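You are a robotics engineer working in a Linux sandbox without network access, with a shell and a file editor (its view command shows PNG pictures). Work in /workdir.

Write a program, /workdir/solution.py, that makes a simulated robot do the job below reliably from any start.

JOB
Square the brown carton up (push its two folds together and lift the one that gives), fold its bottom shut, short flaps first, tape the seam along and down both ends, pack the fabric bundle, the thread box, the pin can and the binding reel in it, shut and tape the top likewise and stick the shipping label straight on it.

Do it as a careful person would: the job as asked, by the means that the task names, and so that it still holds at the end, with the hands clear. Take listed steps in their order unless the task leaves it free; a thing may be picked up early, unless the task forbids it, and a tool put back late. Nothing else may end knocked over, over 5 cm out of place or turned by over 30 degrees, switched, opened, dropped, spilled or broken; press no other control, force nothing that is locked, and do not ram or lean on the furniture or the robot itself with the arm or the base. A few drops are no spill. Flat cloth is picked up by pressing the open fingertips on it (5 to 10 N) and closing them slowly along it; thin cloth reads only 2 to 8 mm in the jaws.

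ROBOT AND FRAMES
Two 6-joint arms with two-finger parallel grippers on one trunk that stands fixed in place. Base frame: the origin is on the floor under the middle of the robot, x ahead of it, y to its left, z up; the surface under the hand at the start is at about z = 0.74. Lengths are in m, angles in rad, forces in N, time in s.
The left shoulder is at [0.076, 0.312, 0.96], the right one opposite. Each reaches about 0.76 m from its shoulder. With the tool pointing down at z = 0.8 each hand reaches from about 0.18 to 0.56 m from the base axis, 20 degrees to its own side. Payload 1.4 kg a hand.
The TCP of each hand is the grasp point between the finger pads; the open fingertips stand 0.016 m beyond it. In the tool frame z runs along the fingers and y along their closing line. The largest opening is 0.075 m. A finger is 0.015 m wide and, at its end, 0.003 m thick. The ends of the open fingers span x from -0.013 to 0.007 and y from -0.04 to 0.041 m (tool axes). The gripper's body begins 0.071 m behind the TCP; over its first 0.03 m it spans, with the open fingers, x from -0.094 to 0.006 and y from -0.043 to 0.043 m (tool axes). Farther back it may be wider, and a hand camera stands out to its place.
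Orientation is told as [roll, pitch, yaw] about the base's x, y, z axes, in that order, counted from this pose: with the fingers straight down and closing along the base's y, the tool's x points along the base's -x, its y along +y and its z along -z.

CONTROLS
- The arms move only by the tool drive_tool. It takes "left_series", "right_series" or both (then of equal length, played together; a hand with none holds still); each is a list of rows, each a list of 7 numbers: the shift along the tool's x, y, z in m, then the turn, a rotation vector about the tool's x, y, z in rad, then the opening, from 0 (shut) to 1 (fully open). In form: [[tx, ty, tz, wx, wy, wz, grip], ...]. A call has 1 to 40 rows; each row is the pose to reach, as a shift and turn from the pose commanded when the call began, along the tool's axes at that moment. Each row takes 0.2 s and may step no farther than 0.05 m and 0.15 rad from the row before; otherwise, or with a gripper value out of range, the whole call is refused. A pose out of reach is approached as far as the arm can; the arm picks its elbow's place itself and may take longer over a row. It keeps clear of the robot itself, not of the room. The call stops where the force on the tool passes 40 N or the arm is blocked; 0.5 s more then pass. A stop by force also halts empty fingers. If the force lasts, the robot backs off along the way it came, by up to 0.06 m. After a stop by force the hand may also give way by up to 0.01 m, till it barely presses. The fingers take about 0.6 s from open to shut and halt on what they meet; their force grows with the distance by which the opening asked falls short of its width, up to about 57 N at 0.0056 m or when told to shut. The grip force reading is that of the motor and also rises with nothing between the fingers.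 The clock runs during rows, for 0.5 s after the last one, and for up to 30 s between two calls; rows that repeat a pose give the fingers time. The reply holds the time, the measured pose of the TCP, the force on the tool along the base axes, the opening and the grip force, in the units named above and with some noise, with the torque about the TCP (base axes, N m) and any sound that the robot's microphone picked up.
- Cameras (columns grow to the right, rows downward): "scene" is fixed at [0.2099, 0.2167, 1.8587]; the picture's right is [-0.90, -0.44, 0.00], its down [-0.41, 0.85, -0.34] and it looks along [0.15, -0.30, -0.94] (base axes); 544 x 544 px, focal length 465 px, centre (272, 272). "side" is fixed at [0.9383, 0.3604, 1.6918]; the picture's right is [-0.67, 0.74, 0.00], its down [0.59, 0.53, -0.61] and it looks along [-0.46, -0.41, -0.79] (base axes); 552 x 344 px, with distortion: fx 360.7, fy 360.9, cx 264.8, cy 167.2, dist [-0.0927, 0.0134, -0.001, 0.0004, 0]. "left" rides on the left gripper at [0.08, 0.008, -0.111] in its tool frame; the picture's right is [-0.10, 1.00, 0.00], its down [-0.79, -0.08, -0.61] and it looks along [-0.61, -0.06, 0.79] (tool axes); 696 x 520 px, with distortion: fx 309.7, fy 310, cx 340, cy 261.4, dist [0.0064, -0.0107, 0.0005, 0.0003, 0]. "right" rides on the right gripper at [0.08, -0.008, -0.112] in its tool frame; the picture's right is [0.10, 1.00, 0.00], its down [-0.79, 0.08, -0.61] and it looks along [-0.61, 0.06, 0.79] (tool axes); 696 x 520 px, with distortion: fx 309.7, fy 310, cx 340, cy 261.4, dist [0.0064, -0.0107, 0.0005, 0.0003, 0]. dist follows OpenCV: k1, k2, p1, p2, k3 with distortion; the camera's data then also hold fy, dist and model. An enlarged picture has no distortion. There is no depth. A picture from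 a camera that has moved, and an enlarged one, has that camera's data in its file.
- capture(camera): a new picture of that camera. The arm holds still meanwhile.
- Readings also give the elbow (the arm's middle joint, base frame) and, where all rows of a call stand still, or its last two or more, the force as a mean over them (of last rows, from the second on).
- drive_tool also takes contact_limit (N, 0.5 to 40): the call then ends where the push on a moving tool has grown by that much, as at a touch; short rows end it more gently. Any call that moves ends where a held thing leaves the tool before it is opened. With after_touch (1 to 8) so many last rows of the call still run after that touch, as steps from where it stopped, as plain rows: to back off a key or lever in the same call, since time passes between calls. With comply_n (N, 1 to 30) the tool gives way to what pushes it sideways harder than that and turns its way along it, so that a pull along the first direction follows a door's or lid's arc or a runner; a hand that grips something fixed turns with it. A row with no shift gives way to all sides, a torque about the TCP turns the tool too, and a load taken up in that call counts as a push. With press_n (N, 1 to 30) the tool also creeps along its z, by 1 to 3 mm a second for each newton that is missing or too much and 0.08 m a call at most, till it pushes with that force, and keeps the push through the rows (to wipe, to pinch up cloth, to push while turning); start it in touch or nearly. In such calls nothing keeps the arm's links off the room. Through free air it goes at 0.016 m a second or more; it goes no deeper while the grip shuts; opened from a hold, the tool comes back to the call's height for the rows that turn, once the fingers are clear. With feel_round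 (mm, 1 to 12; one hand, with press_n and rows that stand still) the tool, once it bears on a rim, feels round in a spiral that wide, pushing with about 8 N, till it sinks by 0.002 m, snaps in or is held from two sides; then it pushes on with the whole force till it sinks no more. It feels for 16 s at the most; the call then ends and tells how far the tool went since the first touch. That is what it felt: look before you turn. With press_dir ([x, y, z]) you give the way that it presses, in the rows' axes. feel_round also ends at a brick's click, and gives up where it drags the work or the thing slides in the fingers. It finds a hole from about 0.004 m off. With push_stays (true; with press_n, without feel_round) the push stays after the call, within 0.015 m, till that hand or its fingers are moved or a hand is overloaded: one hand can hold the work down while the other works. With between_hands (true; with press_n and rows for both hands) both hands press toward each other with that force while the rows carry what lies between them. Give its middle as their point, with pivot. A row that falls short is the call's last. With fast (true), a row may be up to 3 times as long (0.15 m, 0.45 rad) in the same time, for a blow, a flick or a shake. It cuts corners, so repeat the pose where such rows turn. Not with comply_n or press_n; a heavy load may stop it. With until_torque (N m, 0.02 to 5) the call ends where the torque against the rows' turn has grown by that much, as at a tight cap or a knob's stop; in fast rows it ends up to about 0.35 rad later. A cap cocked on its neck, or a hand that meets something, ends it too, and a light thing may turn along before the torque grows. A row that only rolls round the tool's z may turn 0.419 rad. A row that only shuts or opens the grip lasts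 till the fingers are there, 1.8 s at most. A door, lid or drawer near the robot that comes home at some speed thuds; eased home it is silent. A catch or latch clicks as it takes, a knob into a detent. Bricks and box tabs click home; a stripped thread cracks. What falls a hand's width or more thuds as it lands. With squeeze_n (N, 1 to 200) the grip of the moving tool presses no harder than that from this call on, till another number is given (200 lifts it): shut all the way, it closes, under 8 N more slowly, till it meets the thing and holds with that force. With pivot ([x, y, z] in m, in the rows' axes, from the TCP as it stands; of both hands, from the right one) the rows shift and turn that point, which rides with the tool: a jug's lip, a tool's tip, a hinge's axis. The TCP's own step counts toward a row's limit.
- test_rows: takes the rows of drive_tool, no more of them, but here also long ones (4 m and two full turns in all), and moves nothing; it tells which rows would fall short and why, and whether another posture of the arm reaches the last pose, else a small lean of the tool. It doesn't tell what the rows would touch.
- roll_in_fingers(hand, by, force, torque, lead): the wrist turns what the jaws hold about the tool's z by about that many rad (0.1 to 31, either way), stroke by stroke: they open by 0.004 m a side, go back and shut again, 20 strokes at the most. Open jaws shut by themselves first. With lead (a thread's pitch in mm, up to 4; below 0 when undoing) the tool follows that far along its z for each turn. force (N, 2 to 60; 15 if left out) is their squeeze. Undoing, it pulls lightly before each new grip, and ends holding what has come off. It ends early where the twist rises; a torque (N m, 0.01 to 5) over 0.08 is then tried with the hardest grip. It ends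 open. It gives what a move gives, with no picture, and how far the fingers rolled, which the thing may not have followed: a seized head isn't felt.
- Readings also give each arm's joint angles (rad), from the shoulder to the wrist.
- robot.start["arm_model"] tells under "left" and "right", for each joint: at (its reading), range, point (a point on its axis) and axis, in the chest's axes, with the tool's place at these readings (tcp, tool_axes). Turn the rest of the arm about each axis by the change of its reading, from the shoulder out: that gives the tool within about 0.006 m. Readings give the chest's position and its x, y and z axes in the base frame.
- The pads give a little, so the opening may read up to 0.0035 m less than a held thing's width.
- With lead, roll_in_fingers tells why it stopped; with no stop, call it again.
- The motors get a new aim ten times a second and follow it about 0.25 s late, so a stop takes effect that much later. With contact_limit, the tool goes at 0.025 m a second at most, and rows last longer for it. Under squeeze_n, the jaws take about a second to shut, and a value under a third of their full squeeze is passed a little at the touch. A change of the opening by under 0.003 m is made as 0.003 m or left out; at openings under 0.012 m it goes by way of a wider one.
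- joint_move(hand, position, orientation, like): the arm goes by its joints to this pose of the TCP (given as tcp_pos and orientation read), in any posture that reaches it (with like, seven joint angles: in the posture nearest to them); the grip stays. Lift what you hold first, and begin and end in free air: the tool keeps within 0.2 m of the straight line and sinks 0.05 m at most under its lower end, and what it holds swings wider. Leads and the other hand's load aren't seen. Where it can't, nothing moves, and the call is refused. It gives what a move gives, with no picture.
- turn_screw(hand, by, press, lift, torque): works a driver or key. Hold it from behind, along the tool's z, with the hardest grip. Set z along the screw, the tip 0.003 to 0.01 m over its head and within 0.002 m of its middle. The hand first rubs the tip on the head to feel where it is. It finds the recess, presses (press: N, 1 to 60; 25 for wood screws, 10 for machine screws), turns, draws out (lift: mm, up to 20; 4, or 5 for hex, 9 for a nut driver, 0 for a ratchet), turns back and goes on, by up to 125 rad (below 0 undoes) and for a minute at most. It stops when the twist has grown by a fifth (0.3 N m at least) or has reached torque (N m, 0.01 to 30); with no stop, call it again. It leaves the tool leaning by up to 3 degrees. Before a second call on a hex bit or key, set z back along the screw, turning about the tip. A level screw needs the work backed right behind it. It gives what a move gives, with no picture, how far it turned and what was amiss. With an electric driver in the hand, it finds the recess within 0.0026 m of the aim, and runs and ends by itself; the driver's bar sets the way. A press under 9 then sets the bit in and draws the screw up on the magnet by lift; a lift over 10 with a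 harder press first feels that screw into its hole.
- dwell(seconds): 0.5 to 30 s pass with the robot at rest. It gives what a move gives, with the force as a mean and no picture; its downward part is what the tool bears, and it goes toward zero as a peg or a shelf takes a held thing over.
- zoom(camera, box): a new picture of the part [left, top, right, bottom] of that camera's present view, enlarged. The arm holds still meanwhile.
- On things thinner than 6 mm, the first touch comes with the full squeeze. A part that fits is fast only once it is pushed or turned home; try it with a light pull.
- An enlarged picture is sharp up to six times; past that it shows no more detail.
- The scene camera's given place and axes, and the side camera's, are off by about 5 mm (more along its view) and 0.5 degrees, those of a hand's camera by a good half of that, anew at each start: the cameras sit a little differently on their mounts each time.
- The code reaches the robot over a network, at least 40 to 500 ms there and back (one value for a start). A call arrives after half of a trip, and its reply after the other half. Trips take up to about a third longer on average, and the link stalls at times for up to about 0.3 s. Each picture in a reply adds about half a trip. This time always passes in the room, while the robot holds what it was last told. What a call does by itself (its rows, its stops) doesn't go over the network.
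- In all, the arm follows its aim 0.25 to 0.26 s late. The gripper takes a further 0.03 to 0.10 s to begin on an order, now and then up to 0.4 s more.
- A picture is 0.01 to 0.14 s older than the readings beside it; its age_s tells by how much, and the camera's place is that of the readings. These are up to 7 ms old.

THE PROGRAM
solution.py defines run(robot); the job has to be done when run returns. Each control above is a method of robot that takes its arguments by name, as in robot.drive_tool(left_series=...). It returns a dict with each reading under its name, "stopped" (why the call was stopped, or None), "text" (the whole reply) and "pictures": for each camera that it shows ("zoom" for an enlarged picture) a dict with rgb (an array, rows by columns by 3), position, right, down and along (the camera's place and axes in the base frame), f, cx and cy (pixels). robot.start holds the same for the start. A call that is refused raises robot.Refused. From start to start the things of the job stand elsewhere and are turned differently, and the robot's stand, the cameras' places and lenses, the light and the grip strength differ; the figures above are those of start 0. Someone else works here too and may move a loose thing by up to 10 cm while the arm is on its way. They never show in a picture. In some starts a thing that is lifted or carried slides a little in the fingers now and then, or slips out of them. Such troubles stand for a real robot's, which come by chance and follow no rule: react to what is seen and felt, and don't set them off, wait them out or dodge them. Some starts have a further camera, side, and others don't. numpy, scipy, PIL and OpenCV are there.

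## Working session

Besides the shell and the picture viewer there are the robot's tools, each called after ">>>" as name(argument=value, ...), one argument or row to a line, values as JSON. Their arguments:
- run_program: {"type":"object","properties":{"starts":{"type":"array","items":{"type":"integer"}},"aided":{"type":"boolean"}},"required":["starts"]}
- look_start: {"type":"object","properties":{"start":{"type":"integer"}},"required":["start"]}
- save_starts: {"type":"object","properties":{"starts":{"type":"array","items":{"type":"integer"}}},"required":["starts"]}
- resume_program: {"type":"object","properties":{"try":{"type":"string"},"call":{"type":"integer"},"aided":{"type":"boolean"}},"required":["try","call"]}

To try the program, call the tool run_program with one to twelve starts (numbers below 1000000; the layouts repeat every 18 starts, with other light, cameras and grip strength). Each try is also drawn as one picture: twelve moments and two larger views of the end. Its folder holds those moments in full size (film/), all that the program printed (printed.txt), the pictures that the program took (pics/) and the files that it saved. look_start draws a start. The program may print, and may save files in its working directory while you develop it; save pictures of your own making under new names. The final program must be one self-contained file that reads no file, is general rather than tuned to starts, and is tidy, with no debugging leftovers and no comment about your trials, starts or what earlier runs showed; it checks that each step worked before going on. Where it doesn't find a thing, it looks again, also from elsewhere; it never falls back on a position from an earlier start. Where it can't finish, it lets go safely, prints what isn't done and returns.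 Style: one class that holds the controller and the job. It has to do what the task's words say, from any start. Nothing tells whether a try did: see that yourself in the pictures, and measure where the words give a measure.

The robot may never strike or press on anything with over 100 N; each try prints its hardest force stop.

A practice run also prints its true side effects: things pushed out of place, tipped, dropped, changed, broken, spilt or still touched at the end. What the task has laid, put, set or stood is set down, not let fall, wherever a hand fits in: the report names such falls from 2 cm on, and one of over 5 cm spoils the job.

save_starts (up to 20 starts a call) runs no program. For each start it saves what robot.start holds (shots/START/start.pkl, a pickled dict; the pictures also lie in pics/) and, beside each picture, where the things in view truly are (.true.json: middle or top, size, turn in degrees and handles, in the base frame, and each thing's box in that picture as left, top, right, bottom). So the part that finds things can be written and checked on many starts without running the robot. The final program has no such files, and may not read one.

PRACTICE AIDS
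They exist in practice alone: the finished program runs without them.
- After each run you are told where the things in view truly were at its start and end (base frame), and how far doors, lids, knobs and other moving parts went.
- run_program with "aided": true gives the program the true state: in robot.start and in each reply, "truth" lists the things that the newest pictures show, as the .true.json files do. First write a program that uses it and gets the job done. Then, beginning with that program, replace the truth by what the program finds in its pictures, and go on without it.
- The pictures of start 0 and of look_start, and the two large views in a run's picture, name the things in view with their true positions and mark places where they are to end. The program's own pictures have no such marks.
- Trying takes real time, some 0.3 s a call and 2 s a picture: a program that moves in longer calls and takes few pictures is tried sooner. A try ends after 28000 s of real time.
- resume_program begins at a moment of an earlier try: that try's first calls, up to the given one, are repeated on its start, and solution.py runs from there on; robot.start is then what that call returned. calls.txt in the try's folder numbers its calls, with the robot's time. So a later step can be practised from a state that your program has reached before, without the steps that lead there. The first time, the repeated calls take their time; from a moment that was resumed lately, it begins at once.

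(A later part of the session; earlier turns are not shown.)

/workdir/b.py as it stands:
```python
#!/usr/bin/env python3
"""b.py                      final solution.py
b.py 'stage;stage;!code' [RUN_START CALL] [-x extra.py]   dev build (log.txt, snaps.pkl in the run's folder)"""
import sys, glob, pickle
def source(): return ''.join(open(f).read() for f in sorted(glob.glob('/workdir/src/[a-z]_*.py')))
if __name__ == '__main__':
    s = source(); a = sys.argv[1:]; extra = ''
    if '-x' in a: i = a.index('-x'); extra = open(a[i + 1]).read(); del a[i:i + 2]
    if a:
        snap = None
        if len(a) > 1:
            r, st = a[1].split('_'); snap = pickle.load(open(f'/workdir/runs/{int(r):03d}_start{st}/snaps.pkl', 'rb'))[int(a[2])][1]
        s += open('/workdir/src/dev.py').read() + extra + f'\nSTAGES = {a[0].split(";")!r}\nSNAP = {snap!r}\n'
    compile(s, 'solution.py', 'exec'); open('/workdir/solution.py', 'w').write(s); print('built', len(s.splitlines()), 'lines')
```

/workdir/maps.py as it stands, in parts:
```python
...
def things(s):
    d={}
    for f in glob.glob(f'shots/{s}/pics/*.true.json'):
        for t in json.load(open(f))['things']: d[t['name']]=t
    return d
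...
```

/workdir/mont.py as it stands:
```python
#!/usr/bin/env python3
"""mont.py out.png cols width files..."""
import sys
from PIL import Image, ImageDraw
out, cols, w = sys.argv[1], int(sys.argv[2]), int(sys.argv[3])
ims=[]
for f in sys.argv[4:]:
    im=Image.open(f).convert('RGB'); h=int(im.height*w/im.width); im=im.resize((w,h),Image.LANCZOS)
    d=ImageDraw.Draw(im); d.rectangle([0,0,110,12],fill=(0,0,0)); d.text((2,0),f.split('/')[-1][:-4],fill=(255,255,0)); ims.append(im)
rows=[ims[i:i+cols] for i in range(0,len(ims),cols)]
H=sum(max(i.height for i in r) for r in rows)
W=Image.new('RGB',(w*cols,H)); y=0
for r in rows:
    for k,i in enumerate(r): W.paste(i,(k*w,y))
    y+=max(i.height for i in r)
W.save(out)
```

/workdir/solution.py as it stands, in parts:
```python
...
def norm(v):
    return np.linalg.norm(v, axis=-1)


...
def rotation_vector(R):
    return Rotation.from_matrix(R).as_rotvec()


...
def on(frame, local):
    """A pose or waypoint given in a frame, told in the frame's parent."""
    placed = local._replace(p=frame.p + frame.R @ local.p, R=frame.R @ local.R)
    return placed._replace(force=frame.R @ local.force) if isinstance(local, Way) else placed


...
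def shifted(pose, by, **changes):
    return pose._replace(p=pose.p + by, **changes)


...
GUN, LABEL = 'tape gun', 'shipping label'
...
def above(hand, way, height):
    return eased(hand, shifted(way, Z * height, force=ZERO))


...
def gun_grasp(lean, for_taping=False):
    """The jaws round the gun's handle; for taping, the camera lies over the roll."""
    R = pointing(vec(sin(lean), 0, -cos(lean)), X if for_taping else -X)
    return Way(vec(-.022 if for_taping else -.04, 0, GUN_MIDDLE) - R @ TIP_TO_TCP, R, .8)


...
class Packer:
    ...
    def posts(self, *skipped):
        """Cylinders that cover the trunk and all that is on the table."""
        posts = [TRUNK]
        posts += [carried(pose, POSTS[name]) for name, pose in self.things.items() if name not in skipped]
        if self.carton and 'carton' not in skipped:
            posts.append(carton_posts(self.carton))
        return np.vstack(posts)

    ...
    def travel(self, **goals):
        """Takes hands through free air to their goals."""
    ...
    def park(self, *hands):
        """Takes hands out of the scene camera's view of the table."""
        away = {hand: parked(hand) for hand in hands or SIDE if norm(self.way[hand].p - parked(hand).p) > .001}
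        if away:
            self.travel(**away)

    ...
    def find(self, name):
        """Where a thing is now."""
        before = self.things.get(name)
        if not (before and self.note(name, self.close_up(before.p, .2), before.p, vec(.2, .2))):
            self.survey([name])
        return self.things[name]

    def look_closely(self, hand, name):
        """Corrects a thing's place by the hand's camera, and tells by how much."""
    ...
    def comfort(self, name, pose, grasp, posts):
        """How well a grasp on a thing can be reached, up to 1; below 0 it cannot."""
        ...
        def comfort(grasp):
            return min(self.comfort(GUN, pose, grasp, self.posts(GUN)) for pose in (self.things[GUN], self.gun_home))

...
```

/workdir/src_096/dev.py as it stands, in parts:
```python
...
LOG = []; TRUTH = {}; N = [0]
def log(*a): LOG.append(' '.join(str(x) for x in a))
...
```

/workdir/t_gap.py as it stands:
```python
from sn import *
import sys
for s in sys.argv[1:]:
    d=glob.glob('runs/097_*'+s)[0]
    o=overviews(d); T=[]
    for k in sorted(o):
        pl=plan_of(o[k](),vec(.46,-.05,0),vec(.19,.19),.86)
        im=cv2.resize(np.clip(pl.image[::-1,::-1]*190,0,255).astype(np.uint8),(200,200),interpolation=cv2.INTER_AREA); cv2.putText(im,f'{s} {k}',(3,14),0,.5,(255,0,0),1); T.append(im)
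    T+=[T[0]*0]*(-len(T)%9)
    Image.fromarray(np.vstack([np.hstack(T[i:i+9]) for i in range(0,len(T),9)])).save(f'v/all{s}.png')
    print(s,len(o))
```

View /workdir/v/m.png

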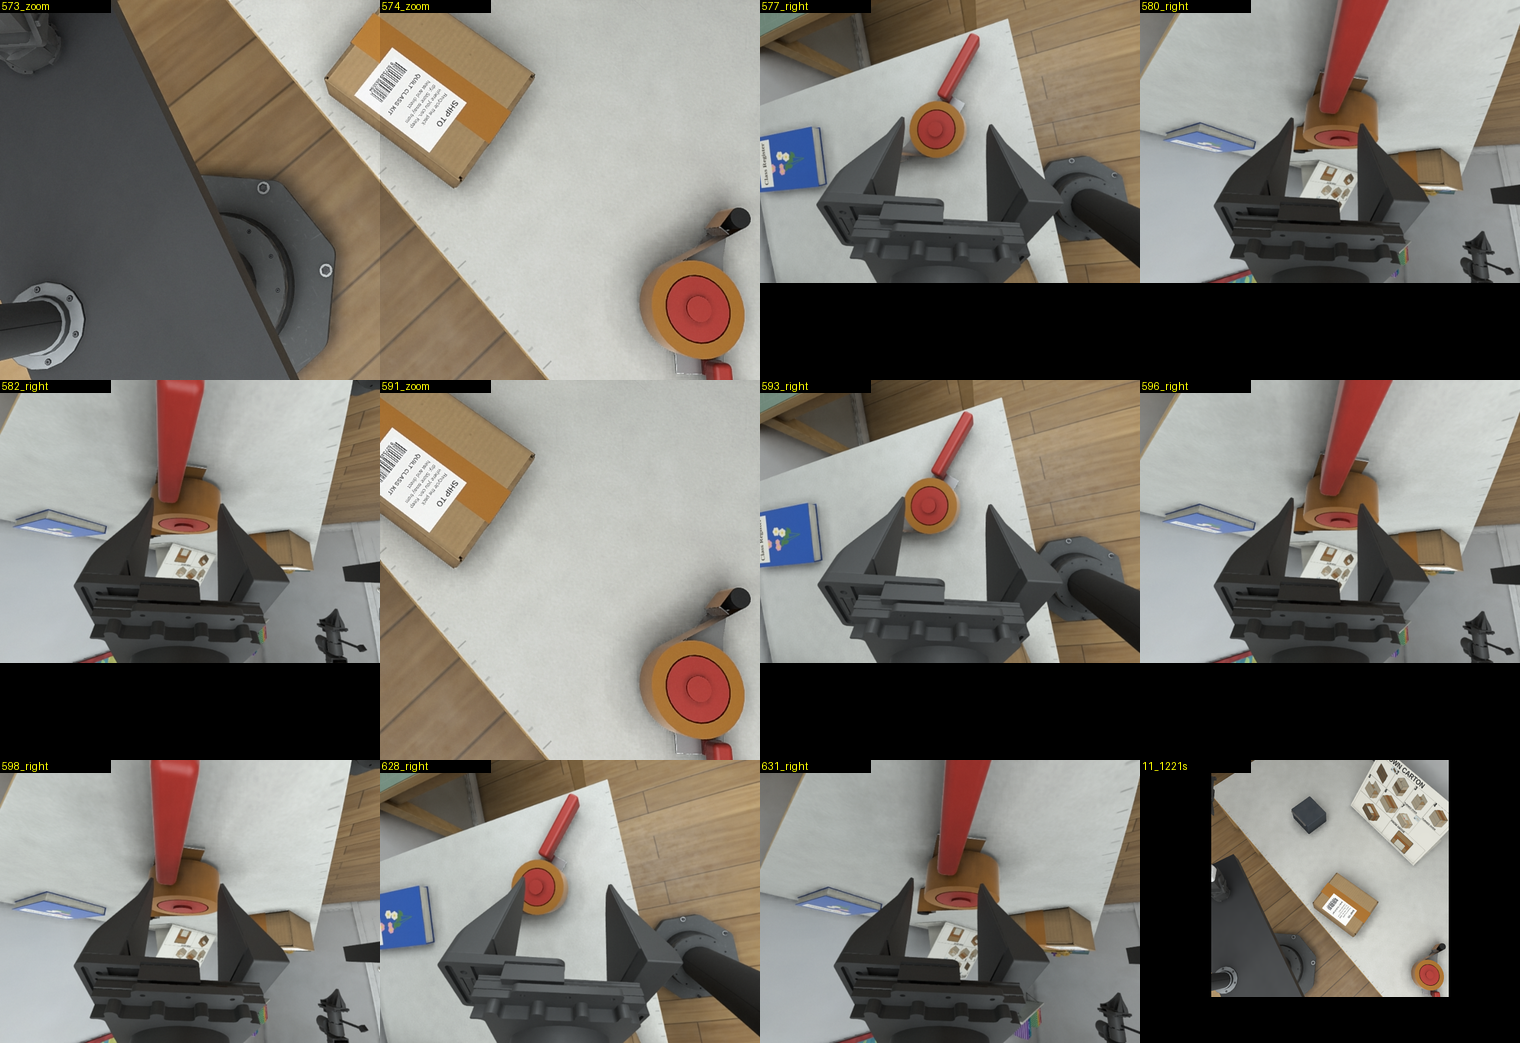

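```bash
cd /workdir && export OMP_NUM_THREADS=1 && for s in 257 263 247 249; do echo -n "$s: "; ls runs/098_start$s/pics | grep png | awk -F'[_.]' '$1>0{printf "%s%d ", substr($2,1,1), $1}' | python3 -c "
import sys
t=sys.stdin.read().split(); out=[]; 
for x in t:
    k,n=x[0],int(x[1:])
    if out and out[-1][0]==k and n==out[-1][2]+1: out[-1][2]=n
    else: out.append([k,n,n])
print(' '.join(f'{k}{a}'+(f'x{b-a+1}' if b>a else '') for k,a,b in out if a>62))"; done; python3 - <<'EOF'
import re
s=open('t_gap.py').read().replace("'runs/097_*'+s","'runs/09[89]_*'+s").replace('(200,200)','(170,170)').replace('%9','%10').replace('i+9','i+10').replace('len(T),9','len(T),10')
open('t_gap.py','w').write(s)
EOF
python3 t_gap.py 263 247 260 249 && python3 mont.py v/m.png 1 1700 v/all263.png v/all247.png v/all260.png
```

```text
257: l66 r67 z70x5 r77 z90x2 r94 r96 r98 z110x4 z115 z121 z137x5 z151x5 z165x5 z176x3 z180x2 z199x5 z216x5 z226x6 r233 r241 z271x6 z282 z289x8 z305x7 l314 z323x7 z335 l337 z347x6 r354 z364x6 r371 z380 z382x4 z391x5 z412x5 z428x5 z437x6 r444 r452 z479x6 z490 z496x2 l499 z504 z514x4 z522x12 r535 z546
263: l64 r65 z68x5 r76 z89x2 r92 z105x5 r111 z113 r116 z128x5 z142 z159x6 z178x5 z192x5 z206x5 z217x5 z239x5 z255x3 z259x2 z265x10 r277 r280 r289 z318x6 z329 z334 z342x8 z358x7 l366 z376x6 l383 z393x6 r400 z409x10 r420 r424 z433x5 z444x5 z465x5 z480x5 z490x10 r501 r504 r512 z538x6 z549 z554x2 l557 z562 z572x4 z581x16 r598 r601 z612
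247: l66 r67 z70x5 l77 z90x2 z98x2 l101 z114x2 r118 z129x5 z140 z157x4 z162x2 z177x5 z191x5 z205x5 z216x5 z238x5 z255x5 z264x6 r272 r280 z311x6 z323 z328 z336x8 z352x7 l360 z370x6 l377 z387x6 r394 z403x6 r411 z420x5 z431x5 z451x5 z467x5 z476x5 z482 r484 z502x6 r509 r516 z543x6 z553x2 l556 z561 z571x4 z579x12 r592 z603
249: l66 r67 z70x5 z83x2 z91x2 z99x2 z107x2 r111 z122x5 l129 z140x3 z150 z165x5 z178x5 z193x5 z204x5 z226x5 z242x5 z252x6 r259 r267 z295x6 z307 z312 z320x8 z336x7 l344 z354x6 l361 z376x6 l383 z393x6 r400 z409x6 r416 z426x5 z436x5 z457x5 z473x5 z482x6 r490 r497 z524x6 z535x2 l538 z543 z553x4 z562x12 r575 z586
263 33
247 29
260 27
249 28
```

View /workdir/v/m.png

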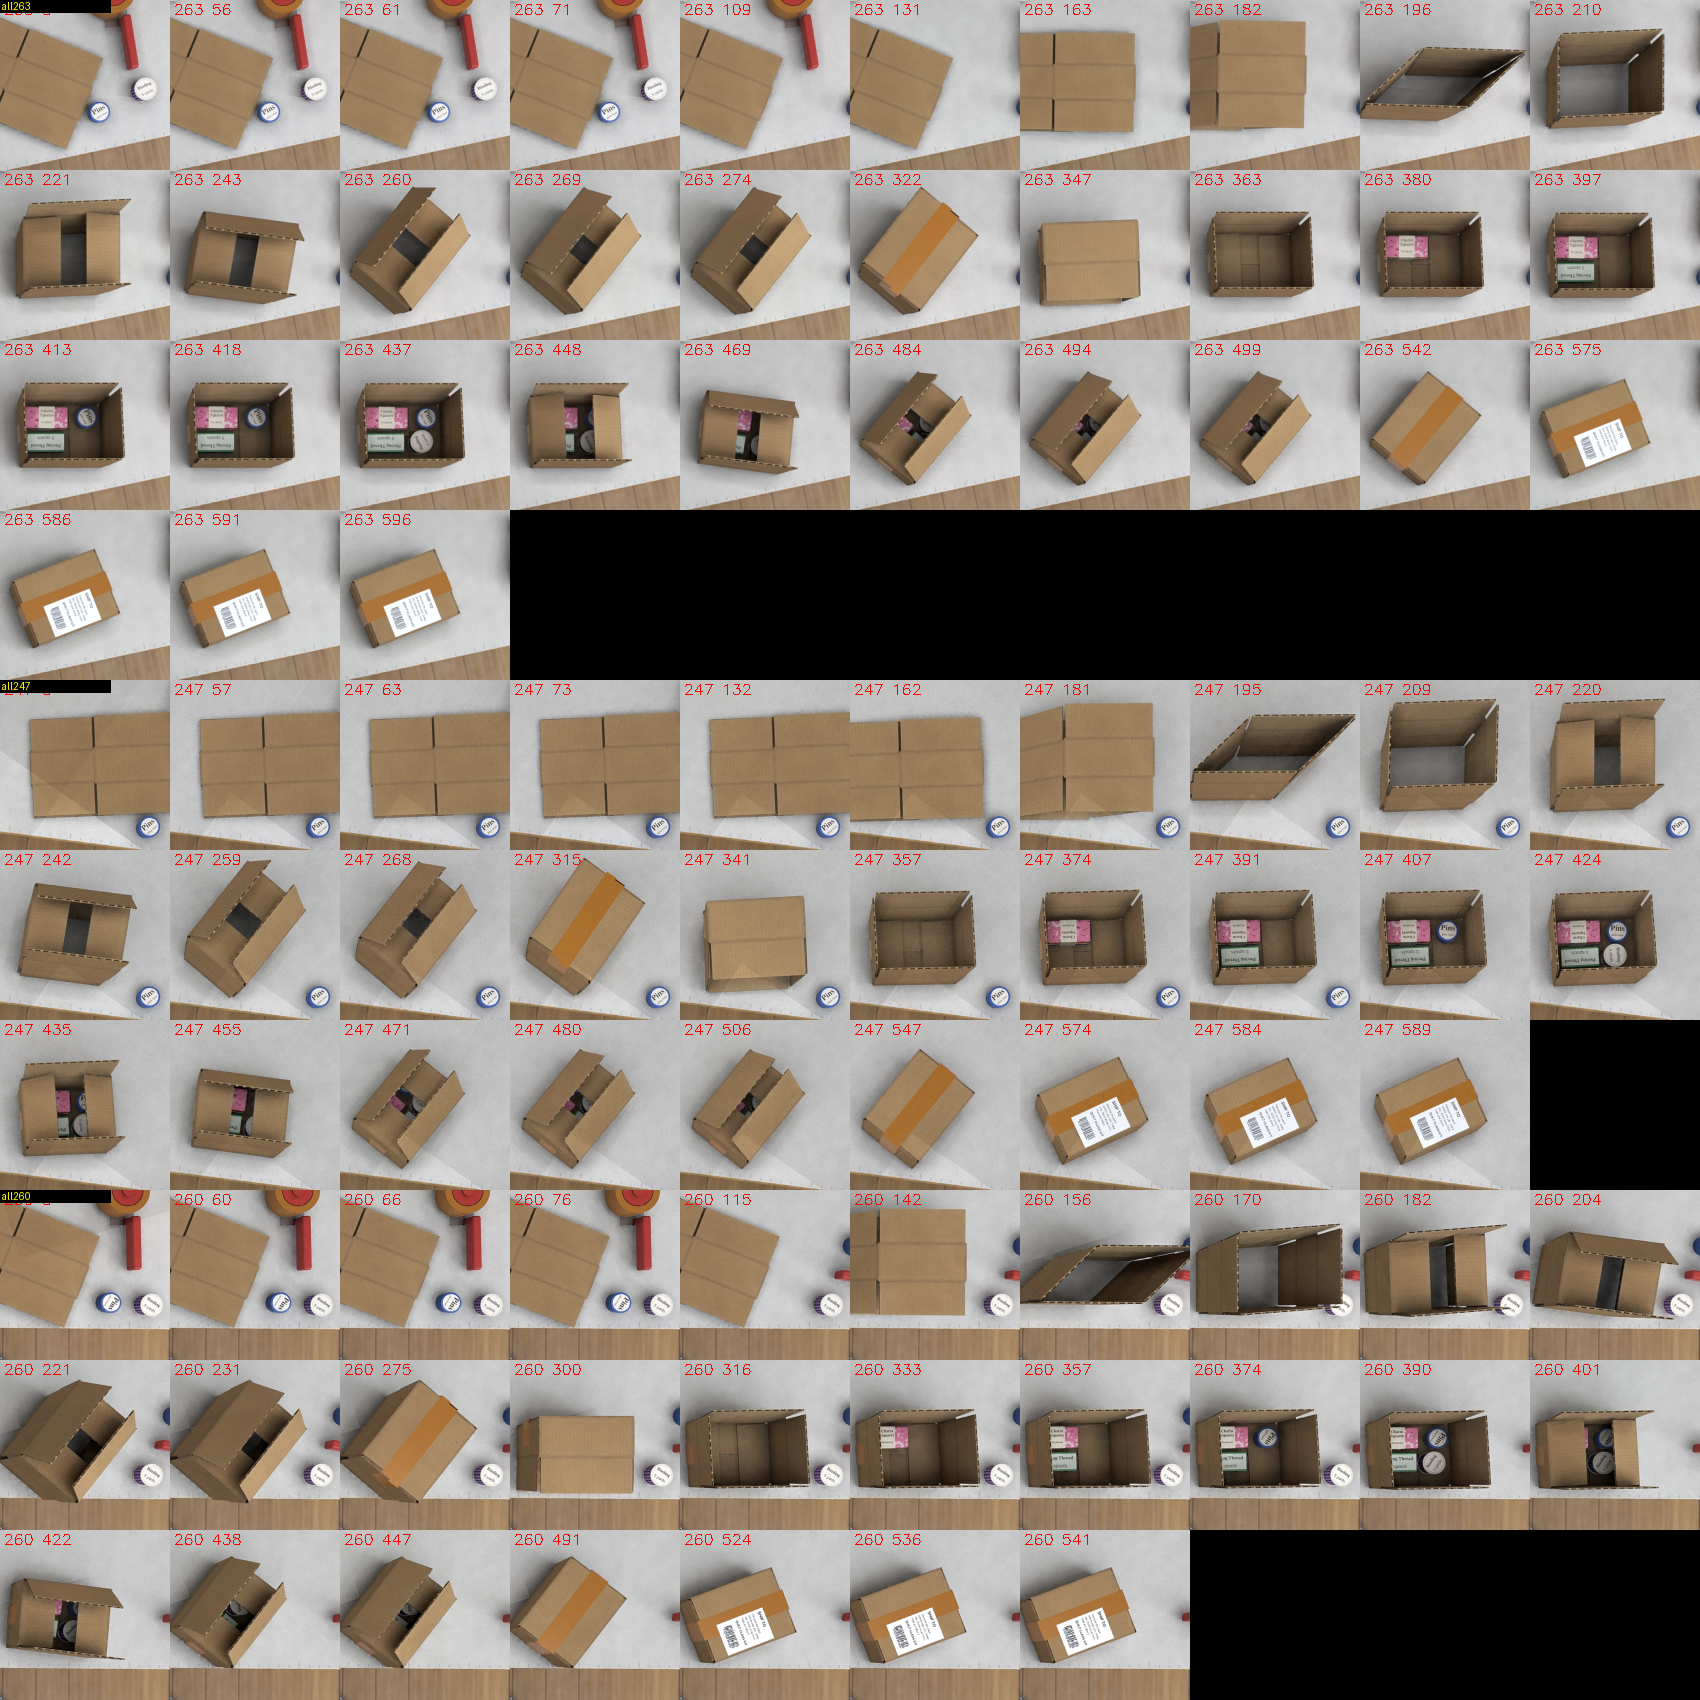

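```bash
cd /workdir && export OMP_NUM_THREADS=1; sed -n 424,446p runs/098_start247/calls.txt | tr '\n' ';'; echo; sed -n 236,250p runs/098_start247/calls.txt | tr '\n' ';'; echo; sed -n 128,146p runs/098_start263/calls.txt | tr '\n' ';'; echo; grep -n -A38 "    def play" solution.py | cut -d- -f2-; grep -A36 "    def open_carton" solution.py; P=runs/098_start247/pics && python3 mont.py v/m.png 3 400 $P/272_right.png $P/484_right.png $P/509_right.png $P/269_zoom.png $P/482_zoom.png $P/507_zoom.png
```

```text
424 834.2 s drive_tool;425 834.3 s zoom;426 834.6 s zoom;427 834.8 s zoom;428 835.0 s zoom;429 835.1 s zoom;430 835.5 s zoom;431 840.4 s drive_tool;432 840.5 s capture;433 842.3 s drive_tool;434 843.5 s drive_tool;435 845.2 s drive_tool;436 850.4 s drive_tool;437 856.8 s drive_tool;438 864.4 s drive_tool;439 865.2 s joint_move;440 867.5 s drive_tool;441 868.7 s drive_tool;442 869.9 s drive_tool;443 876.1 s drive_tool;444 878.0 s drive_tool;445 878.8 s drive_tool;446 879.8 s drive_tool;
236 412.5 s drive_tool;237 417.7 s drive_tool;238 423.9 s drive_tool;239 429.6 s drive_tool;240 429.7 s capture;241 434.2 s drive_tool;242 436.6 s drive_tool;243 439.0 s drive_tool;244 440.1 s drive_tool;245 445.5 s drive_tool;246 449.9 s drive_tool;247 451.8 s drive_tool;248 455.8 s drive_tool;249 464.4 s drive_tool;250 467.0 s drive_tool;
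128 214.4 s drive_tool;129 215.8 s drive_tool;130 219.6 s drive_tool;131 220.5 s joint_move;132 221.4 s joint_move;133 221.5 s zoom;134 221.8 s zoom;135 222.0 s zoom;136 222.1 s zoom;137 222.3 s zoom;138 222.8 s zoom;139 227.5 s drive_tool;140 229.6 s drive_tool;141 231.2 s drive_tool;142 233.0 s drive_tool;143 234.7 s drive_tool;144 236.5 s drive_tool;145 238.1 s drive_tool;146 244.0 s drive_tool;
1044:    def play(self, aims, options):
        """Sends lists of joint aims, each with a grip, as rows that are short enough."""
        rows = []
        for i in range(1, len(next(iter(aims.values())))):
            parts = max(self.rows_needed(hand, aim[i - 1:i + 1], .048) for hand, aim in aims.items())
            rows += [{hand: aim[i - 1] + (aim[i] - aim[i - 1]) * (k + 1) / parts for hand, aim in aims.items()}
                     for k in range(parts)]
        for first in range(0, len(rows), 40):
            series = {}
            for hand in aims:
                start = inverse(self.tcp(hand, self.sent[hand]))
                steps = [(on(start, self.tcp(hand, row[hand])), row[hand]) for row in rows[first:first + 40]]
                series[hand + '_series'] = [np.r_[pose.p, rotation_vector(pose.R), np.clip(aim[6], 0, 1)].tolist()
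                                            for pose, aim in steps]
                self.sent[hand] = steps[-1][1]
            if stopped := self.drive(**series, **options):
                self.take_over()
                break
        lost = [hand for hand, load in self.load.items() if f'({hand} hand): the held thing left' in (stopped or '')
                or (load and load[0] != LABEL and self.opening(hand) < .012)]
        for hand in lost:
            if self.load[hand] and self.load[hand][0] != LABEL:
                self.things[self.load[hand][0]] = lying(*self.pose(hand).p[:2], 0)
            self.load[hand] = None
        require(not lost, 'a thing has slipped out of the jaws')
        require(not stopped, f'a move was {stopped}')

    def drive(self, **arguments):
        """Plays rows, and tells what became of them unless they ran to their end."""
        try:
            reply = self.call('drive_tool', **arguments)
        except self.robot.Refused:
            return 'refused'
        short = {hand for hand in SIDE if f'{hand} hand out of reach' in reply['text']}
        self.adrift |= short
        behind = any(abs(self.read_joints(hand)[:3] - self.sent[hand][:3]).max() > .25 for hand in short)
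        return reply['stopped'] or ('cut short' if behind else None)

    def go(self, hand, *ways, **options):
    def open_carton(self):
        """Pushes the two folds together and lifts the left one till the walls give."""
        def touching(height):
            return {'left': poke(flat, half + .009, height), 'right': shifted(stop(flat, -half - .015), Z * height)}

        def contact(hand):
            return place(on(inverse(flat), self.pose(hand)), X * .007 * (hand == 'left'))

        def push(lift, newtons):
            across = vec(0, np.sqrt((2 * half - .004) ** 2 - lift ** 2), lift)
            force = -unit(across) * newtons
            self.move({'left': poke(flat, fold + across[1], floor + lift - .004, force=force),
                       'right': stop(flat, fold, force=vec(0, -force[1], -8))}, step=.008)
            return norm(contact('left') - contact('right'))

        self.slide_carton(on_its_side(*self.flat_spot.p[:2], 0, 2),
                          {hand: vec(.004, .12 * SIDE[hand], 0) for hand in SIDE})
        flat, half = lying(*self.carton.p[:2], heading(self.carton)), HALF_LENGTH + HALF_WIDTH
        self.travel(**touching(.04))
        self.move(touching(.008), touching(-.015), step=.01)
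        floor, fold = contact('left')[2], contact('right')[1]
        push(0, 1)
        length = push(0, 8)
        require(abs(length - 2 * half) < .012, 'the fingers are not on the folds')
        gave = any(push(lift, newtons) < length - .012
                   for lift, newtons in ((.03, 10), (.06, 15), (.09, 20), (.12, 20), (.15, 22), (.18, 26)))
        if not gave:
            push(.06, 12)
            push(0, 4)
        require(gave, 'the folds do not give')
        self.move(*[opened(flat, fold, *step) for step in ((40, 10), (60, 9), (80, 7), (100, 5))], step=.01)
        self.move(*[opened(flat, fold, *step) for step in ((80, 2), (60, 1), (45, 0), (30, 0))], step=.012)
        self.both(lambda hand: shifted(self.way[hand], vec(0, .025 * SIDE[hand], .04), force=ZERO))
        self.carton = on_its_side(*flat.p[:2], heading(self.carton), 38)
        self.find_carton(*sheared(self.carton, -36, -24, -12, 0, 12))
        require(self.carton.skew > 18, 'the carton has fallen flat again')
```

View /workdir/v/m.png

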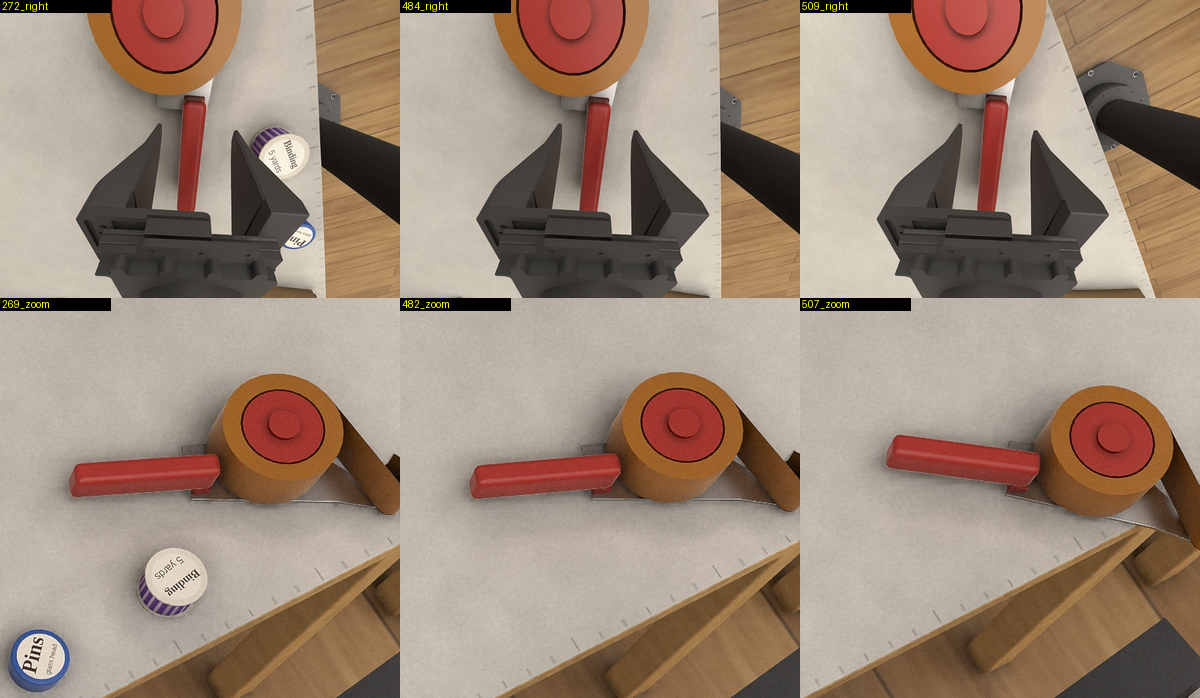

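```bash
cd /workdir && export OMP_NUM_THREADS=1; sed -n 117,131p runs/098_start263/calls.txt | tr '\n' ';'; echo; sed -n 114,128p runs/098_start247/calls.txt | tr '\n' ';'; echo; grep -A9 "^def opened\|^def stop\|^def poke" solution.py | grep -v "^$\|^--" | head -32; grep -A8 "    def hold_seam" solution.py;  grep -A6 "    def start_tape" solution.py; cat t_like.py | head -20
```

```text
117 195.8 s drive_tool;118 195.9 s zoom;119 200.1 s drive_tool;120 202.2 s drive_tool;121 203.8 s drive_tool;122 205.6 s drive_tool;123 207.2 s drive_tool;124 209.1 s drive_tool;125 210.7 s drive_tool;126 212.2 s drive_tool;127 213.0 s drive_tool;128 214.4 s drive_tool;129 215.8 s drive_tool;130 219.6 s drive_tool;131 220.5 s joint_move;
114 191.3 s drive_tool;115 191.4 s zoom;116 195.7 s drive_tool;117 197.7 s drive_tool;118 199.3 s drive_tool;119 201.0 s drive_tool;120 202.6 s drive_tool;121 204.4 s drive_tool;122 206.1 s drive_tool;123 207.5 s drive_tool;124 208.3 s drive_tool;125 209.5 s drive_tool;126 210.8 s drive_tool;127 214.5 s drive_tool;128 215.4 s joint_move;
def poke(flat, y, z, lean=12, force=ZERO):
    """The left fingers' leading corners at a point over the flat carton's middle line."""
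    R = pointing(vec(0, -sin(lean), -cos(lean)), -Y)
    return on(flat, Way(vec(0, y, z) - R[:, 0] * .007, R, .5, force))
def stop(flat, y, lean=0, force=ZERO):
    """The right fingertips on the table at the flat carton's middle line."""
    return on(flat, Way(Y * y, pointing(vec(.1, sin(lean), -cos(lean)), -X), .02, force))
def opened(flat, fold, angle, push):
    """Both hands on the folds of a carton that is open by this angle; its right fold is at y = fold."""
    across = vec(0, 2 * HALF_WIDTH + 2 * HALF_LENGTH * cos(angle), 2 * HALF_LENGTH * sin(angle))
    force = -unit(across) * push
    left = poke(flat, fold + across[1] + .006 * sin(angle), across[2] + .003, 12 + angle / 10, force)
    right = stop(flat, fold - .005, max(angle - 50, 0), vec(0, -force[1], -4))
    return {'left': eased('left', left), 'right': right}
def pinch(carton, wall, angle, along, out, lean, camera=1):
    def hold_seam(self):
        """Holds both long flaps shut with the open left hand."""
        self.travel(left=seam_hold(self.carton, .075))
        self.go('left', *[seam_hold(self.carton, *step) for step in ((.035, 0), (.02, 4), (.004, 8), (.004, 20))],
                step=.008)
        require(abs(self.pose('left').p[2] - self.way['left'].p[2]) < .012, 'the long flaps do not lie level')

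    def start_tape(self):
        """Rolls tape up the right end and on to the middle of the seam."""
    def start_tape(self):
        """Rolls tape up the right end and on to the middle of the seam."""
        self.travel(right=rolling(self.carton, self.load['right'][1], -ON_END - .035, -.05, 0))
        self.gauge_gun()
        self.sounds = ''
        x, y, _ = self.roll((-ON_END - .03, -.05, 0, 0, 0), (-ON_END, -.05, 0, 0, 0), (-ON_END, -.05, 0, 6.5, 0))
        require(abs(y + ON_END) < .015, "the roller is not on the carton's end")
from sn import *
d='runs/094_start213/pics/'; name='fabric bundle'
for z,h in (('364_zoom','366_left'),('353_zoom','355_left')):
    v=picture(d+z+'.png'); hv=picture(d+h+'.png')
    before=detect(name,v,vec(.47,.417,.74),vec(.2,.2))
    middle = place(before, Z * ITEMS[name][2]); half=np.full(2, round(.4 * ITEMS[name][0], 3))
    known=plan_of(v,middle,half,middle[2]); seen=plan_of(hv,middle,half+.024,middle[2]).image
    print('black share',1-known.image.any(2).mean(), likeness(known.image,seen,seen.mean(2)>.45), 'direct', detect(name,hv,before.p,vec(.12,.12)))
k=np.zeros_like(seen); k[24:-24,24:-24]=known.image
Image.fromarray((np.clip(np.hstack([k,seen])*170,0,255)).astype(np.uint8)).resize((792,396)).save('v/m.png')
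```

```bash
cd /workdir && export OMP_NUM_THREADS=1 && grep -A3 "^def above" solution.py; grep -A12 "^def eased" solution.py; cat > x7.py <<'EOF'

def probe(self):
    self.find(GUN); gun, seen = self.things[GUN], self.last_seen[GUN]
    for lean in (15, 25, 35):
        if self.comfort(GUN, gun, gun_grasp(lean), self.posts(GUN)) < 0: continue
        out = []
        for h in (.11, .08, .05):
            want = shifted(on(gun, gun_grasp(lean)), Z * h); way = above('right', on(gun, gun_grasp(lean)), h)
            self.travel(right=way)
            try: self.look_closely('right', GUN)
            except RuntimeError: pass
            out.append(f"h{h} e{np.degrees(norm(rotation_vector(want.R @ way.R.T))):.0f} " + LOG[-1].split('like')[1])
            self.things[GUN], self.last_seen[GUN] = gun, seen
        log('PROBE', lean, ' | '.join(out))
    self.park()
EOF
python3 b.py '!job(self,None,1,"make_room");!probe(self);make_room;!probe(self)' -x x7.py
```

```text
def above(hand, way, height):
    return eased(hand, shifted(way, Z * height, force=ZERO))


def eased(hand, way):
    """The waypoint with the tool leant outward, and rolled, as far as the arm's reach asks for."""
    for lean in range(0, 60, 2):
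        leant = way._replace(R=turn(np.cross(outward(hand, way.p), Z), lean) @ way.R)
        roll = solve(hand, leant)[5]
        leant = leant._replace(R=leant.R @ rotation(Z * SIDE[hand] * (roll - np.clip(roll, -1.95, 1.95))))
        if margin(hand, leant) > .06:
            return leant
    return way


FINGER_BALLS = np.array([(0, -.004, .004), (-.004, -.02, .007), (-.008, -.036, .011), (-.028, -.036, .008),
                         (-.008, -.064, .015), (-.035, -.061, .014), (-.06, -.068, .013), (-.082, -.074, .011)])
built 2153 lines
```

>>> run_program(
  starts=[259,263,258,260],
  aided=true,
)

```text
start 259: the program ran to its end; ended at 228 s after 143 calls; force stops 0; side effects: none; picture: runs/099_start259/film.png
truly, at the start (base frame, m): brown carton middle [0.461, 0.269, 0.742], turned -78.0 degrees; fabric bundle middle [0.33, 0.447, 0.756], turned -74.0 degrees; brown carton inside top [0.425, 0.262, 0.821], turned -78.0 degrees; thread box middle [0.419, 0.462, 0.755], turned -84.0 degrees; pin can middle [0.412, -0.06, 0.753], turned 99.0 degrees; binding reel middle [0.416, -0.18, 0.757], turned -67.0 degrees; shipping label middle [0.507, 0.485, 0.815], turned -78.0 degrees; brown carton back bottom flap middle [0.411, 0.1, 0.751], turned to 0.0 degrees (shut 90.0, open 0.0); brown carton right bottom flap middle [0.419, 0.077, 0.744], turned to -0.0 degrees (shut 90.0, open 0.0); brown carton back wall middle [0.493, 0.116, 0.751], turned to 178.0 degrees (shut 90.0, open 0.0); brown carton front bottom flap middle [0.38, 0.253, 0.742], turned to 0.0 degrees (shut 90.0, open 0.0); brown carton left bottom flap middle [0.379, 0.276, 0.748], turned to 0.0 degrees (shut 90.0, open 0.0); brown carton back top flap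 middle [0.574, 0.133, 0.751], turned to 0.0 degrees (shut 90.0, open 0.0); brown carton left wall middle [0.457, 0.292, 0.748], turned to 2.0 degrees (shut 90.0, open 0.0); brown carton front top flap middle [0.543, 0.286, 0.742], turned to 0.0 degrees (shut 90.0, open 0.0); brown carton left top flap middle [0.535, 0.308, 0.748], turned to 0.0 degrees (shut 90.0, open 0.0)
truly, at the end (base frame, m): brown carton middle [0.461, 0.269, 0.742], turned -78.0 degrees; fabric bundle middle [0.33, 0.447, 0.756], turned -74.0 degrees; brown carton inside top [0.425, 0.262, 0.821], turned -78.0 degrees; thread box middle [0.419, 0.462, 0.755], turned -84.0 degrees; pin can middle [0.475, -0.296, 0.753], turned 8.0 degrees; binding reel middle [0.494, -0.397, 0.757], turned -69.0 degrees; shipping label middle [0.507, 0.485, 0.815], turned -78.0 degrees; brown carton left bottom flap middle [0.379, 0.276, 0.748], turned to 0.0 degrees (shut 90.0, open 0.0); label feeder middle [0.533, 0.49, 0.777], turned -78.0 degrees; brown carton front bottom flap middle [0.38, 0.253, 0.742], turned to 0.0 degrees (shut 90.0, open 0.0)
truly, parts that move: brown carton back bottom flap turns from 90 (shut) to 0 (open) degrees: 0 at the start, 0 to 0 on the way, 0 at the end; brown carton right bottom flap turns from 90 (shut) to 0 (open) degrees: -0 at the start, -0 to -0 on the way, -0 at the end; brown carton back wall turns from 90 (shut) to 0 (open) degrees: 178 at the start, 178 to 178 on the way, 178 at the end; brown carton front bottom flap turns from 90 (shut) to 0 (open) degrees: 0 at the start, 0 to 0 on the way, 0 at the end; brown carton left bottom flap turns from 90 (shut) to 0 (open) degrees: 0 at the start, 0 to 0 on the way, 0 at the end; brown carton back top flap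 turns from 90 (shut) to 0 (open) degrees: 0 at the start, 0 to 0 on the way, 0 at the end; brown carton left wall turns from 90 (shut) to 0 (open) degrees: 2 at the start, 2 to 2 on the way, 2 at the end; brown carton front top flap turns from 90 (shut) to 0 (open) degrees: 0 at the start, 0 to 0 on the way, 0 at the end

start 263: the program ran to its end; ended at 212 s after 147 calls; force stops 0; side effects: none; picture: runs/099_start263/film.png
truly, at the start (base frame, m): fabric bundle middle [0.29, 0.394, 0.756], turned 111.0 degrees; brown carton inside top [0.501, 0.169, 0.821], turned -112.0 degrees; thread box middle [0.337, 0.273, 0.755], turned -86.0 degrees; pin can middle [0.419, -0.115, 0.753], turned -60.0 degrees; binding reel middle [0.475, -0.225, 0.757], turned -65.0 degrees; shipping label middle [0.479, 0.455, 0.815], turned -91.0 degrees; brown carton back bottom flap middle [0.4, 0.041, 0.751], turned to 0.0 degrees (shut 90.0, open 0.0); brown carton right bottom flap middle [0.395, 0.018, 0.744], turned to -0.0 degrees (shut 90.0, open 0.0); brown carton back wall middle [0.477, 0.01, 0.751], turned to 178.0 degrees (shut 90.0, open 0.0); brown carton left bottom flap middle [0.471, 0.206, 0.748], turned to 0.0 degrees (shut 90.0, open 0.0); brown carton front bottom flap middle [0.458, 0.186, 0.742], turned to 0.0 degrees (shut 90.0, open 0.0); brown carton back top flap middle [0.555, -0.021, 0.751], turned to 0.0 degrees (shut 90.0, open 0.0); label feeder middle [0.505, 0.454, 0.777], turned -91.0 degrees; brown carton left wall middle [0.545, 0.177, 0.748], turned to 2.0 degrees (shut 90.0, open 0.0); brown carton front top flap middle [0.613, 0.124, 0.742], turned to 0.0 degrees (shut 90.0, open 0.0); brown carton left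 top flap middle [0.618, 0.147, 0.748], turned to 0.0 degrees (shut 90.0, open 0.0)
truly, at the end (base frame, m): brown carton middle [0.536, 0.155, 0.742], turned -112.0 degrees; fabric bundle middle [0.29, 0.394, 0.756], turned 111.0 degrees; brown carton inside top [0.501, 0.169, 0.821], turned -112.0 degrees; thread box middle [0.337, 0.273, 0.755], turned -86.0 degrees; pin can middle [0.433, -0.315, 0.753], turned -150.0 degrees; binding reel middle [0.554, -0.53, 0.757], turned 116.0 degrees; shipping label middle [0.479, 0.455, 0.815], turned -91.0 degrees; label feeder middle [0.505, 0.454, 0.777], turned -91.0 degrees
truly, parts that move: brown carton back bottom flap turns from 90 (shut) to 0 (open) degrees: 0 at the start, 0 to 0 on the way, 0 at the end; brown carton right bottom flap turns from 90 (shut) to 0 (open) degrees: -0 at the start, -0 to -0 on the way, -0 at the end; brown carton back wall turns from 90 (shut) to 0 (open) degrees: 178 at the start, 178 to 178 on the way, 178 at the end; brown carton left bottom flap turns from 90 (shut) to 0 (open) degrees: 0 at the start, 0 to 0 on the way, 0 at the end; brown carton front bottom flap turns from 90 (shut) to 0 (open) degrees: 0 at the start, 0 to 0 on the way, 0 at the end; brown carton back top flap turns from 90 (shut) to 0 (open) degrees: 0 at the start, 0 to 0 on the way, 0 at the end; brown carton left wall turns from 90 (shut) to 0 (open) degrees: 2 at the start, 2 to 2 on the way, 2 at the end; brown carton front top flap turns from 90 (shut) to 0 (open) degrees: 0 at the start, 0 to 0 on the way, 0 at the end

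start 258: the program ran to its end; ended at 172 s after 127 calls; force stops 0; side effects: none; picture: runs/099_start258/film.png
truly, at the start (base frame, m): brown carton middle [0.504, 0.149, 0.742], turned -85.0 degrees; fabric bundle middle [0.358, 0.318, 0.756], turned -87.0 degrees; brown carton inside top [0.467, 0.146, 0.821], turned -85.0 degrees; thread box middle [0.486, 0.345, 0.755], turned -91.0 degrees; pin can middle [0.461, -0.345, 0.753], turned -111.0 degrees; binding reel middle [0.399, -0.196, 0.757], turned -11.0 degrees; shipping label middle [0.576, 0.357, 0.815], turned -85.0 degrees; brown carton back bottom flap middle [0.434, -0.013, 0.751], turned to 0.0 degrees (shut 90.0, open 0.0); brown carton back wall middle [0.517, -0.007, 0.751], turned to 178.0 degrees (shut 90.0, open 0.0); brown carton left bottom flap middle [0.423, 0.166, 0.748], turned to 0.0 degrees (shut 90.0, open 0.0); brown carton front bottom flap middle [0.421, 0.142, 0.742], turned to 0.0 degrees (shut 90.0, open 0.0); brown carton left wall middle [0.503, 0.172, 0.748], turned to 2.0 degrees (shut 90.0, open 0.0); brown carton back top flap middle [0.6, 0.0, 0.751], turned to 0.0 degrees (shut 90.0, open 0.0); brown carton left top flap middle [0.582, 0.178, 0.748], turned to 0.0 degrees (shut 90.0, open 0.0); label feeder middle [0.602, 0.359, 0.777], turned -85.0 degrees; brown carton front top flap middle [0.588, 0.155, 0.742], turned to 0.0 degrees (shut 90.0, open 0.0)
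truly, at the end (base frame, m): brown carton middle [0.504, 0.149, 0.742], turned -85.0 degrees; fabric bundle middle [0.358, 0.318, 0.756], turned -87.0 degrees; brown carton inside top [0.467, 0.146, 0.821], turned -85.0 degrees; thread box middle [0.486, 0.345, 0.755], turned -91.0 degrees; pin can middle [0.461, -0.345, 0.753], turned -111.0 degrees; binding reel middle [0.469, -0.435, 0.757], turned 19.0 degrees; shipping label middle [0.576, 0.357, 0.815], turned -85.0 degrees
truly, parts that move: brown carton back bottom flap turns from 90 (shut) to 0 (open) degrees: 0 at the start, 0 to 0 on the way, 0 at the end; brown carton back wall turns from 90 (shut) to 0 (open) degrees: 178 at the start, 178 to 178 on the way, 178 at the end; brown carton left bottom flap turns from 90 (shut) to 0 (open) degrees: 0 at the start, 0 to 0 on the way, 0 at the end; brown carton front bottom flap turns from 90 (shut) to 0 (open) degrees: 0 at the start, 0 to 0 on the way, 0 at the end; brown carton left wall turns from 90 (shut) to 0 (open) degrees: 2 at the start, 2 to 2 on the way, 2 at the end; brown carton back top flap turns from 90 (shut) to 0 (open) degrees: 0 at the start, 0 to 0 on the way, 0 at the end; brown carton left top flap turns from 90 (shut) to 0 (open) degrees: 0 at the start, 0 to 0 on the way, 0 at the end; brown carton front top flap turns from 90 (shut) to 0 (open) degrees: 0 at the start, 0 to 0 on the way, 0 at the end

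start 260: the program ran to its end; ended at 221 s after 128 calls; force stops 0; side effects: none; picture: runs/099_start260/film.png
truly, at the start (base frame, m): fabric bundle middle [0.411, 0.406, 0.756], turned 69.0 degrees; brown carton inside top [0.516, 0.153, 0.821], turned -111.0 degrees; thread box middle [0.508, 0.41, 0.755], turned -86.0 degrees; pin can middle [0.408, -0.163, 0.753], turned 148.0 degrees; binding reel middle [0.403, -0.258, 0.757], turned -123.0 degrees; shipping label middle [0.597, 0.444, 0.815], turned -77.0 degrees; brown carton right bottom flap middle [0.412, 0.001, 0.744], turned to -0.0 degrees (shut 90.0, open 0.0); brown carton back bottom flap middle [0.417, 0.024, 0.751], turned to 0.0 degrees (shut 90.0, open 0.0); brown carton right wall middle [0.486, -0.028, 0.744], turned to 2.0 degrees (shut 90.0, open 0.0); brown carton back wall middle [0.495, -0.006, 0.751], turned to 178.0 degrees (shut 90.0, open 0.0); brown carton back top flap middle [0.573, -0.036, 0.751], turned to 0.0 degrees (shut 90.0, open 0.0); brown carton front bottom flap middle [0.474, 0.17, 0.742], turned to 0.0 degrees (shut 90.0, open 0.0); brown carton left bottom flap middle [0.486, 0.19, 0.748], turned to 0.0 degrees (shut 90.0, open 0.0); brown carton left wall middle [0.56, 0.161, 0.748], turned to 2.0 degrees (shut 90.0, open 0.0); label feeder middle [0.622, 0.45, 0.777], turned -77.0 degrees
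truly, at the end (base frame, m): brown carton middle [0.551, 0.139, 0.742], turned -111.0 degrees; fabric bundle middle [0.411, 0.406, 0.756], turned 69.0 degrees; brown carton inside top [0.516, 0.153, 0.821], turned -111.0 degrees; thread box middle [0.508, 0.41, 0.755], turned -86.0 degrees; pin can middle [0.553, -0.334, 0.753], turned 149.0 degrees; binding reel middle [0.403, -0.258, 0.757], turned -123.0 degrees; shipping label middle [0.597, 0.444, 0.815], turned -77.0 degrees; red tape gun middle [0.471, -0.429, 0.769], turned -100.0 degrees
truly, parts that move: brown carton right bottom flap turns from 90 (shut) to 0 (open) degrees: -0 at the start, -0 to -0 on the way, -0 at the end; brown carton back bottom flap turns from 90 (shut) to 0 (open) degrees: 0 at the start, 0 to 0 on the way, 0 at the end; brown carton right wall turns from 90 (shut) to 0 (open) degrees: 2 at the start, 2 to 2 on the way, 2 at the end; brown carton back wall turns from 90 (shut) to 0 (open) degrees: 178 at the start, 178 to 178 on the way, 178 at the end; brown carton back top flap turns from 90 (shut) to 0 (open) degrees: 0 at the start, 0 to 0 on the way, 0 at the end; brown carton front bottom flap turns from 90 (shut) to 0 (open) degrees: 0 at the start, 0 to 0 on the way, 0 at the end; brown carton left bottom flap turns from 90 (shut) to 0 (open) degrees: 0 at the start, 0 to 0 on the way, 0 at the end; brown carton left wall turns from 90 (shut) to 0 (open) degrees: 2 at the start, 2 to 2 on the way, 2 at the end
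```

```bash
cd /workdir && for s in 259 263 258 260; do echo $s; grep "PROBE\|FAILED" runs/099_start$s/log.txt; done; grep -n -B1 -A8 "for _ in range(3):" src/d_ctl.py src/e_job.py | grep -A8 "range(3)" | grep -A7 -B1 "look_closely" | head -14
```

```text
259
PROBE 25 h0.11 e2  0.87 [0 -6 0] | h0.08 e0  0.74 [-2 -4 0] | h0.05 e0  0.48 [-2 -4 0]
PROBE 35 h0.11 e0  0.80 [0 -6 0] | h0.08 e0  0.65 [-4 -6 0] | h0.05 e0  0.37 [-8 -6 0]
PROBE 15 h0.11 e2  0.78 [2 -2 0] | h0.08 e0  0.68 [2 -2 0] | h0.05 e0  0.42 [0 -4 0]
PROBE 25 h0.11 e0  0.74 [2 -4 0] | h0.08 e0  0.57 [2 -4 0] | h0.05 e0  0.00 [-24 4 0]
PROBE 35 h0.11 e0  0.72 [2 -4 0] | h0.08 e0  0.58 [0 -6 0] | h0.05 e0  0.00 [-24 4 0]
263
PROBE 25 h0.11 e0  0.84 [6 0 0] | h0.08 e0  0.70 [4 0 0] | h0.05 e0  0.55 [4 0 0]
PROBE 35 h0.11 e0  0.77 [6 0 0] | h0.08 e0  0.66 [4 0 0] | h0.05 e0  0.44 [8 0 0]
PROBE 15 h0.11 e0  0.79 [2 6 0] | h0.08 e0  0.67 [0 6 0] | h0.05 e0  0.49 [2 6 0]
PROBE 25 h0.11 e0  0.74 [0 6 0] | h0.08 e0  0.61 [2 4 0] | h0.05 e0  0.37 [2 4 0]
PROBE 35 h0.11 e0  0.72 [2 6 0] | h0.08 e0  0.58 [2 6 0] | h0.05 e0  0.00 [-24 10 0]
258
PROBE 25 h0.11 e0  0.88 [0 -4 0] | h0.08 e0  0.73 [0 -4 0] | h0.05 e0  0.51 [0 -4 0]
PROBE 35 h0.11 e0  0.79 [6 -4 0] | h0.08 e0  0.68 [2 -6 0] | h0.05 e0  0.42 [2 -6 0]
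PROBE 15 h0.11 e4  0.93 [2 -4 0] | h0.08 e2  0.88 [2 0 0] | h0.05 e0  0.80 [2 -2 0]
PROBE 25 h0.11 e0  0.89 [6 2 0] | h0.08 e0  0.81 [6 0 0] | h0.05 e0  0.65 [8 2 0]
PROBE 35 h0.11 e0  0.88 [4 -2 0] | h0.08 e0  0.74 [4 0 0] | h0.05 e0  0.57 [2 -4 0]
260
PROBE 15 h0.11 e0  0.80 [18 -4 0] | h0.08 e0  0.71 [16 -2 0] | h0.05 e0  0.56 [16 -4 0]
PROBE 25 h0.11 e0  0.69 [16 2 0] | h0.08 e0  0.66 [12 0 0] | h0.05 e0  0.53 [10 0 0]
PROBE 35 h0.11 e0  0.77 [6 2 0] | h0.08 e0  0.65 [6 0 0] | h0.05 e0  0.46 [6 0 0]
PROBE 15 h0.11 e0  0.88 [-4 -4 0] | h0.08 e0  0.85 [-4 -4 0] | h0.05 e0  0.76 [-6 -6 0]
PROBE 25 h0.11 e0  0.84 [-4 -4 0] | h0.08 e0  0.80 [-4 -4 0] | h0.05 e0  0.69 [-6 -6 0]
PROBE 35 h0.11 e0  0.80 [-6 -6 0] | h0.08 e0  0.66 [-4 -10 0] | h0.05 e0  0.55 [-6 -10 0]
src/e_job.py-56-            self.travel(**{hand: shifted(on(self.things[name], grasp), Z * HOVER)})
src/e_job.py-57-            if self.look_closely(hand, name) < .009:
src/e_job.py-58-                break
src/e_job.py-59-        way = on(self.things[name], grasp)
src/e_job.py-60-        self.go(hand, shifted(way, Z * HOVER * .8), way, step=.012)
src/e_job.py-61-        self.grip([hand], 0, 200 if name == GUN else 12)
src/e_job.py-62-        slack = .032 if self.fallen(name) else .009
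src/e_job.py-63-        require(abs(self.opening(hand) - width + .003) < slack, f'the jaws have missed the {name}')
```

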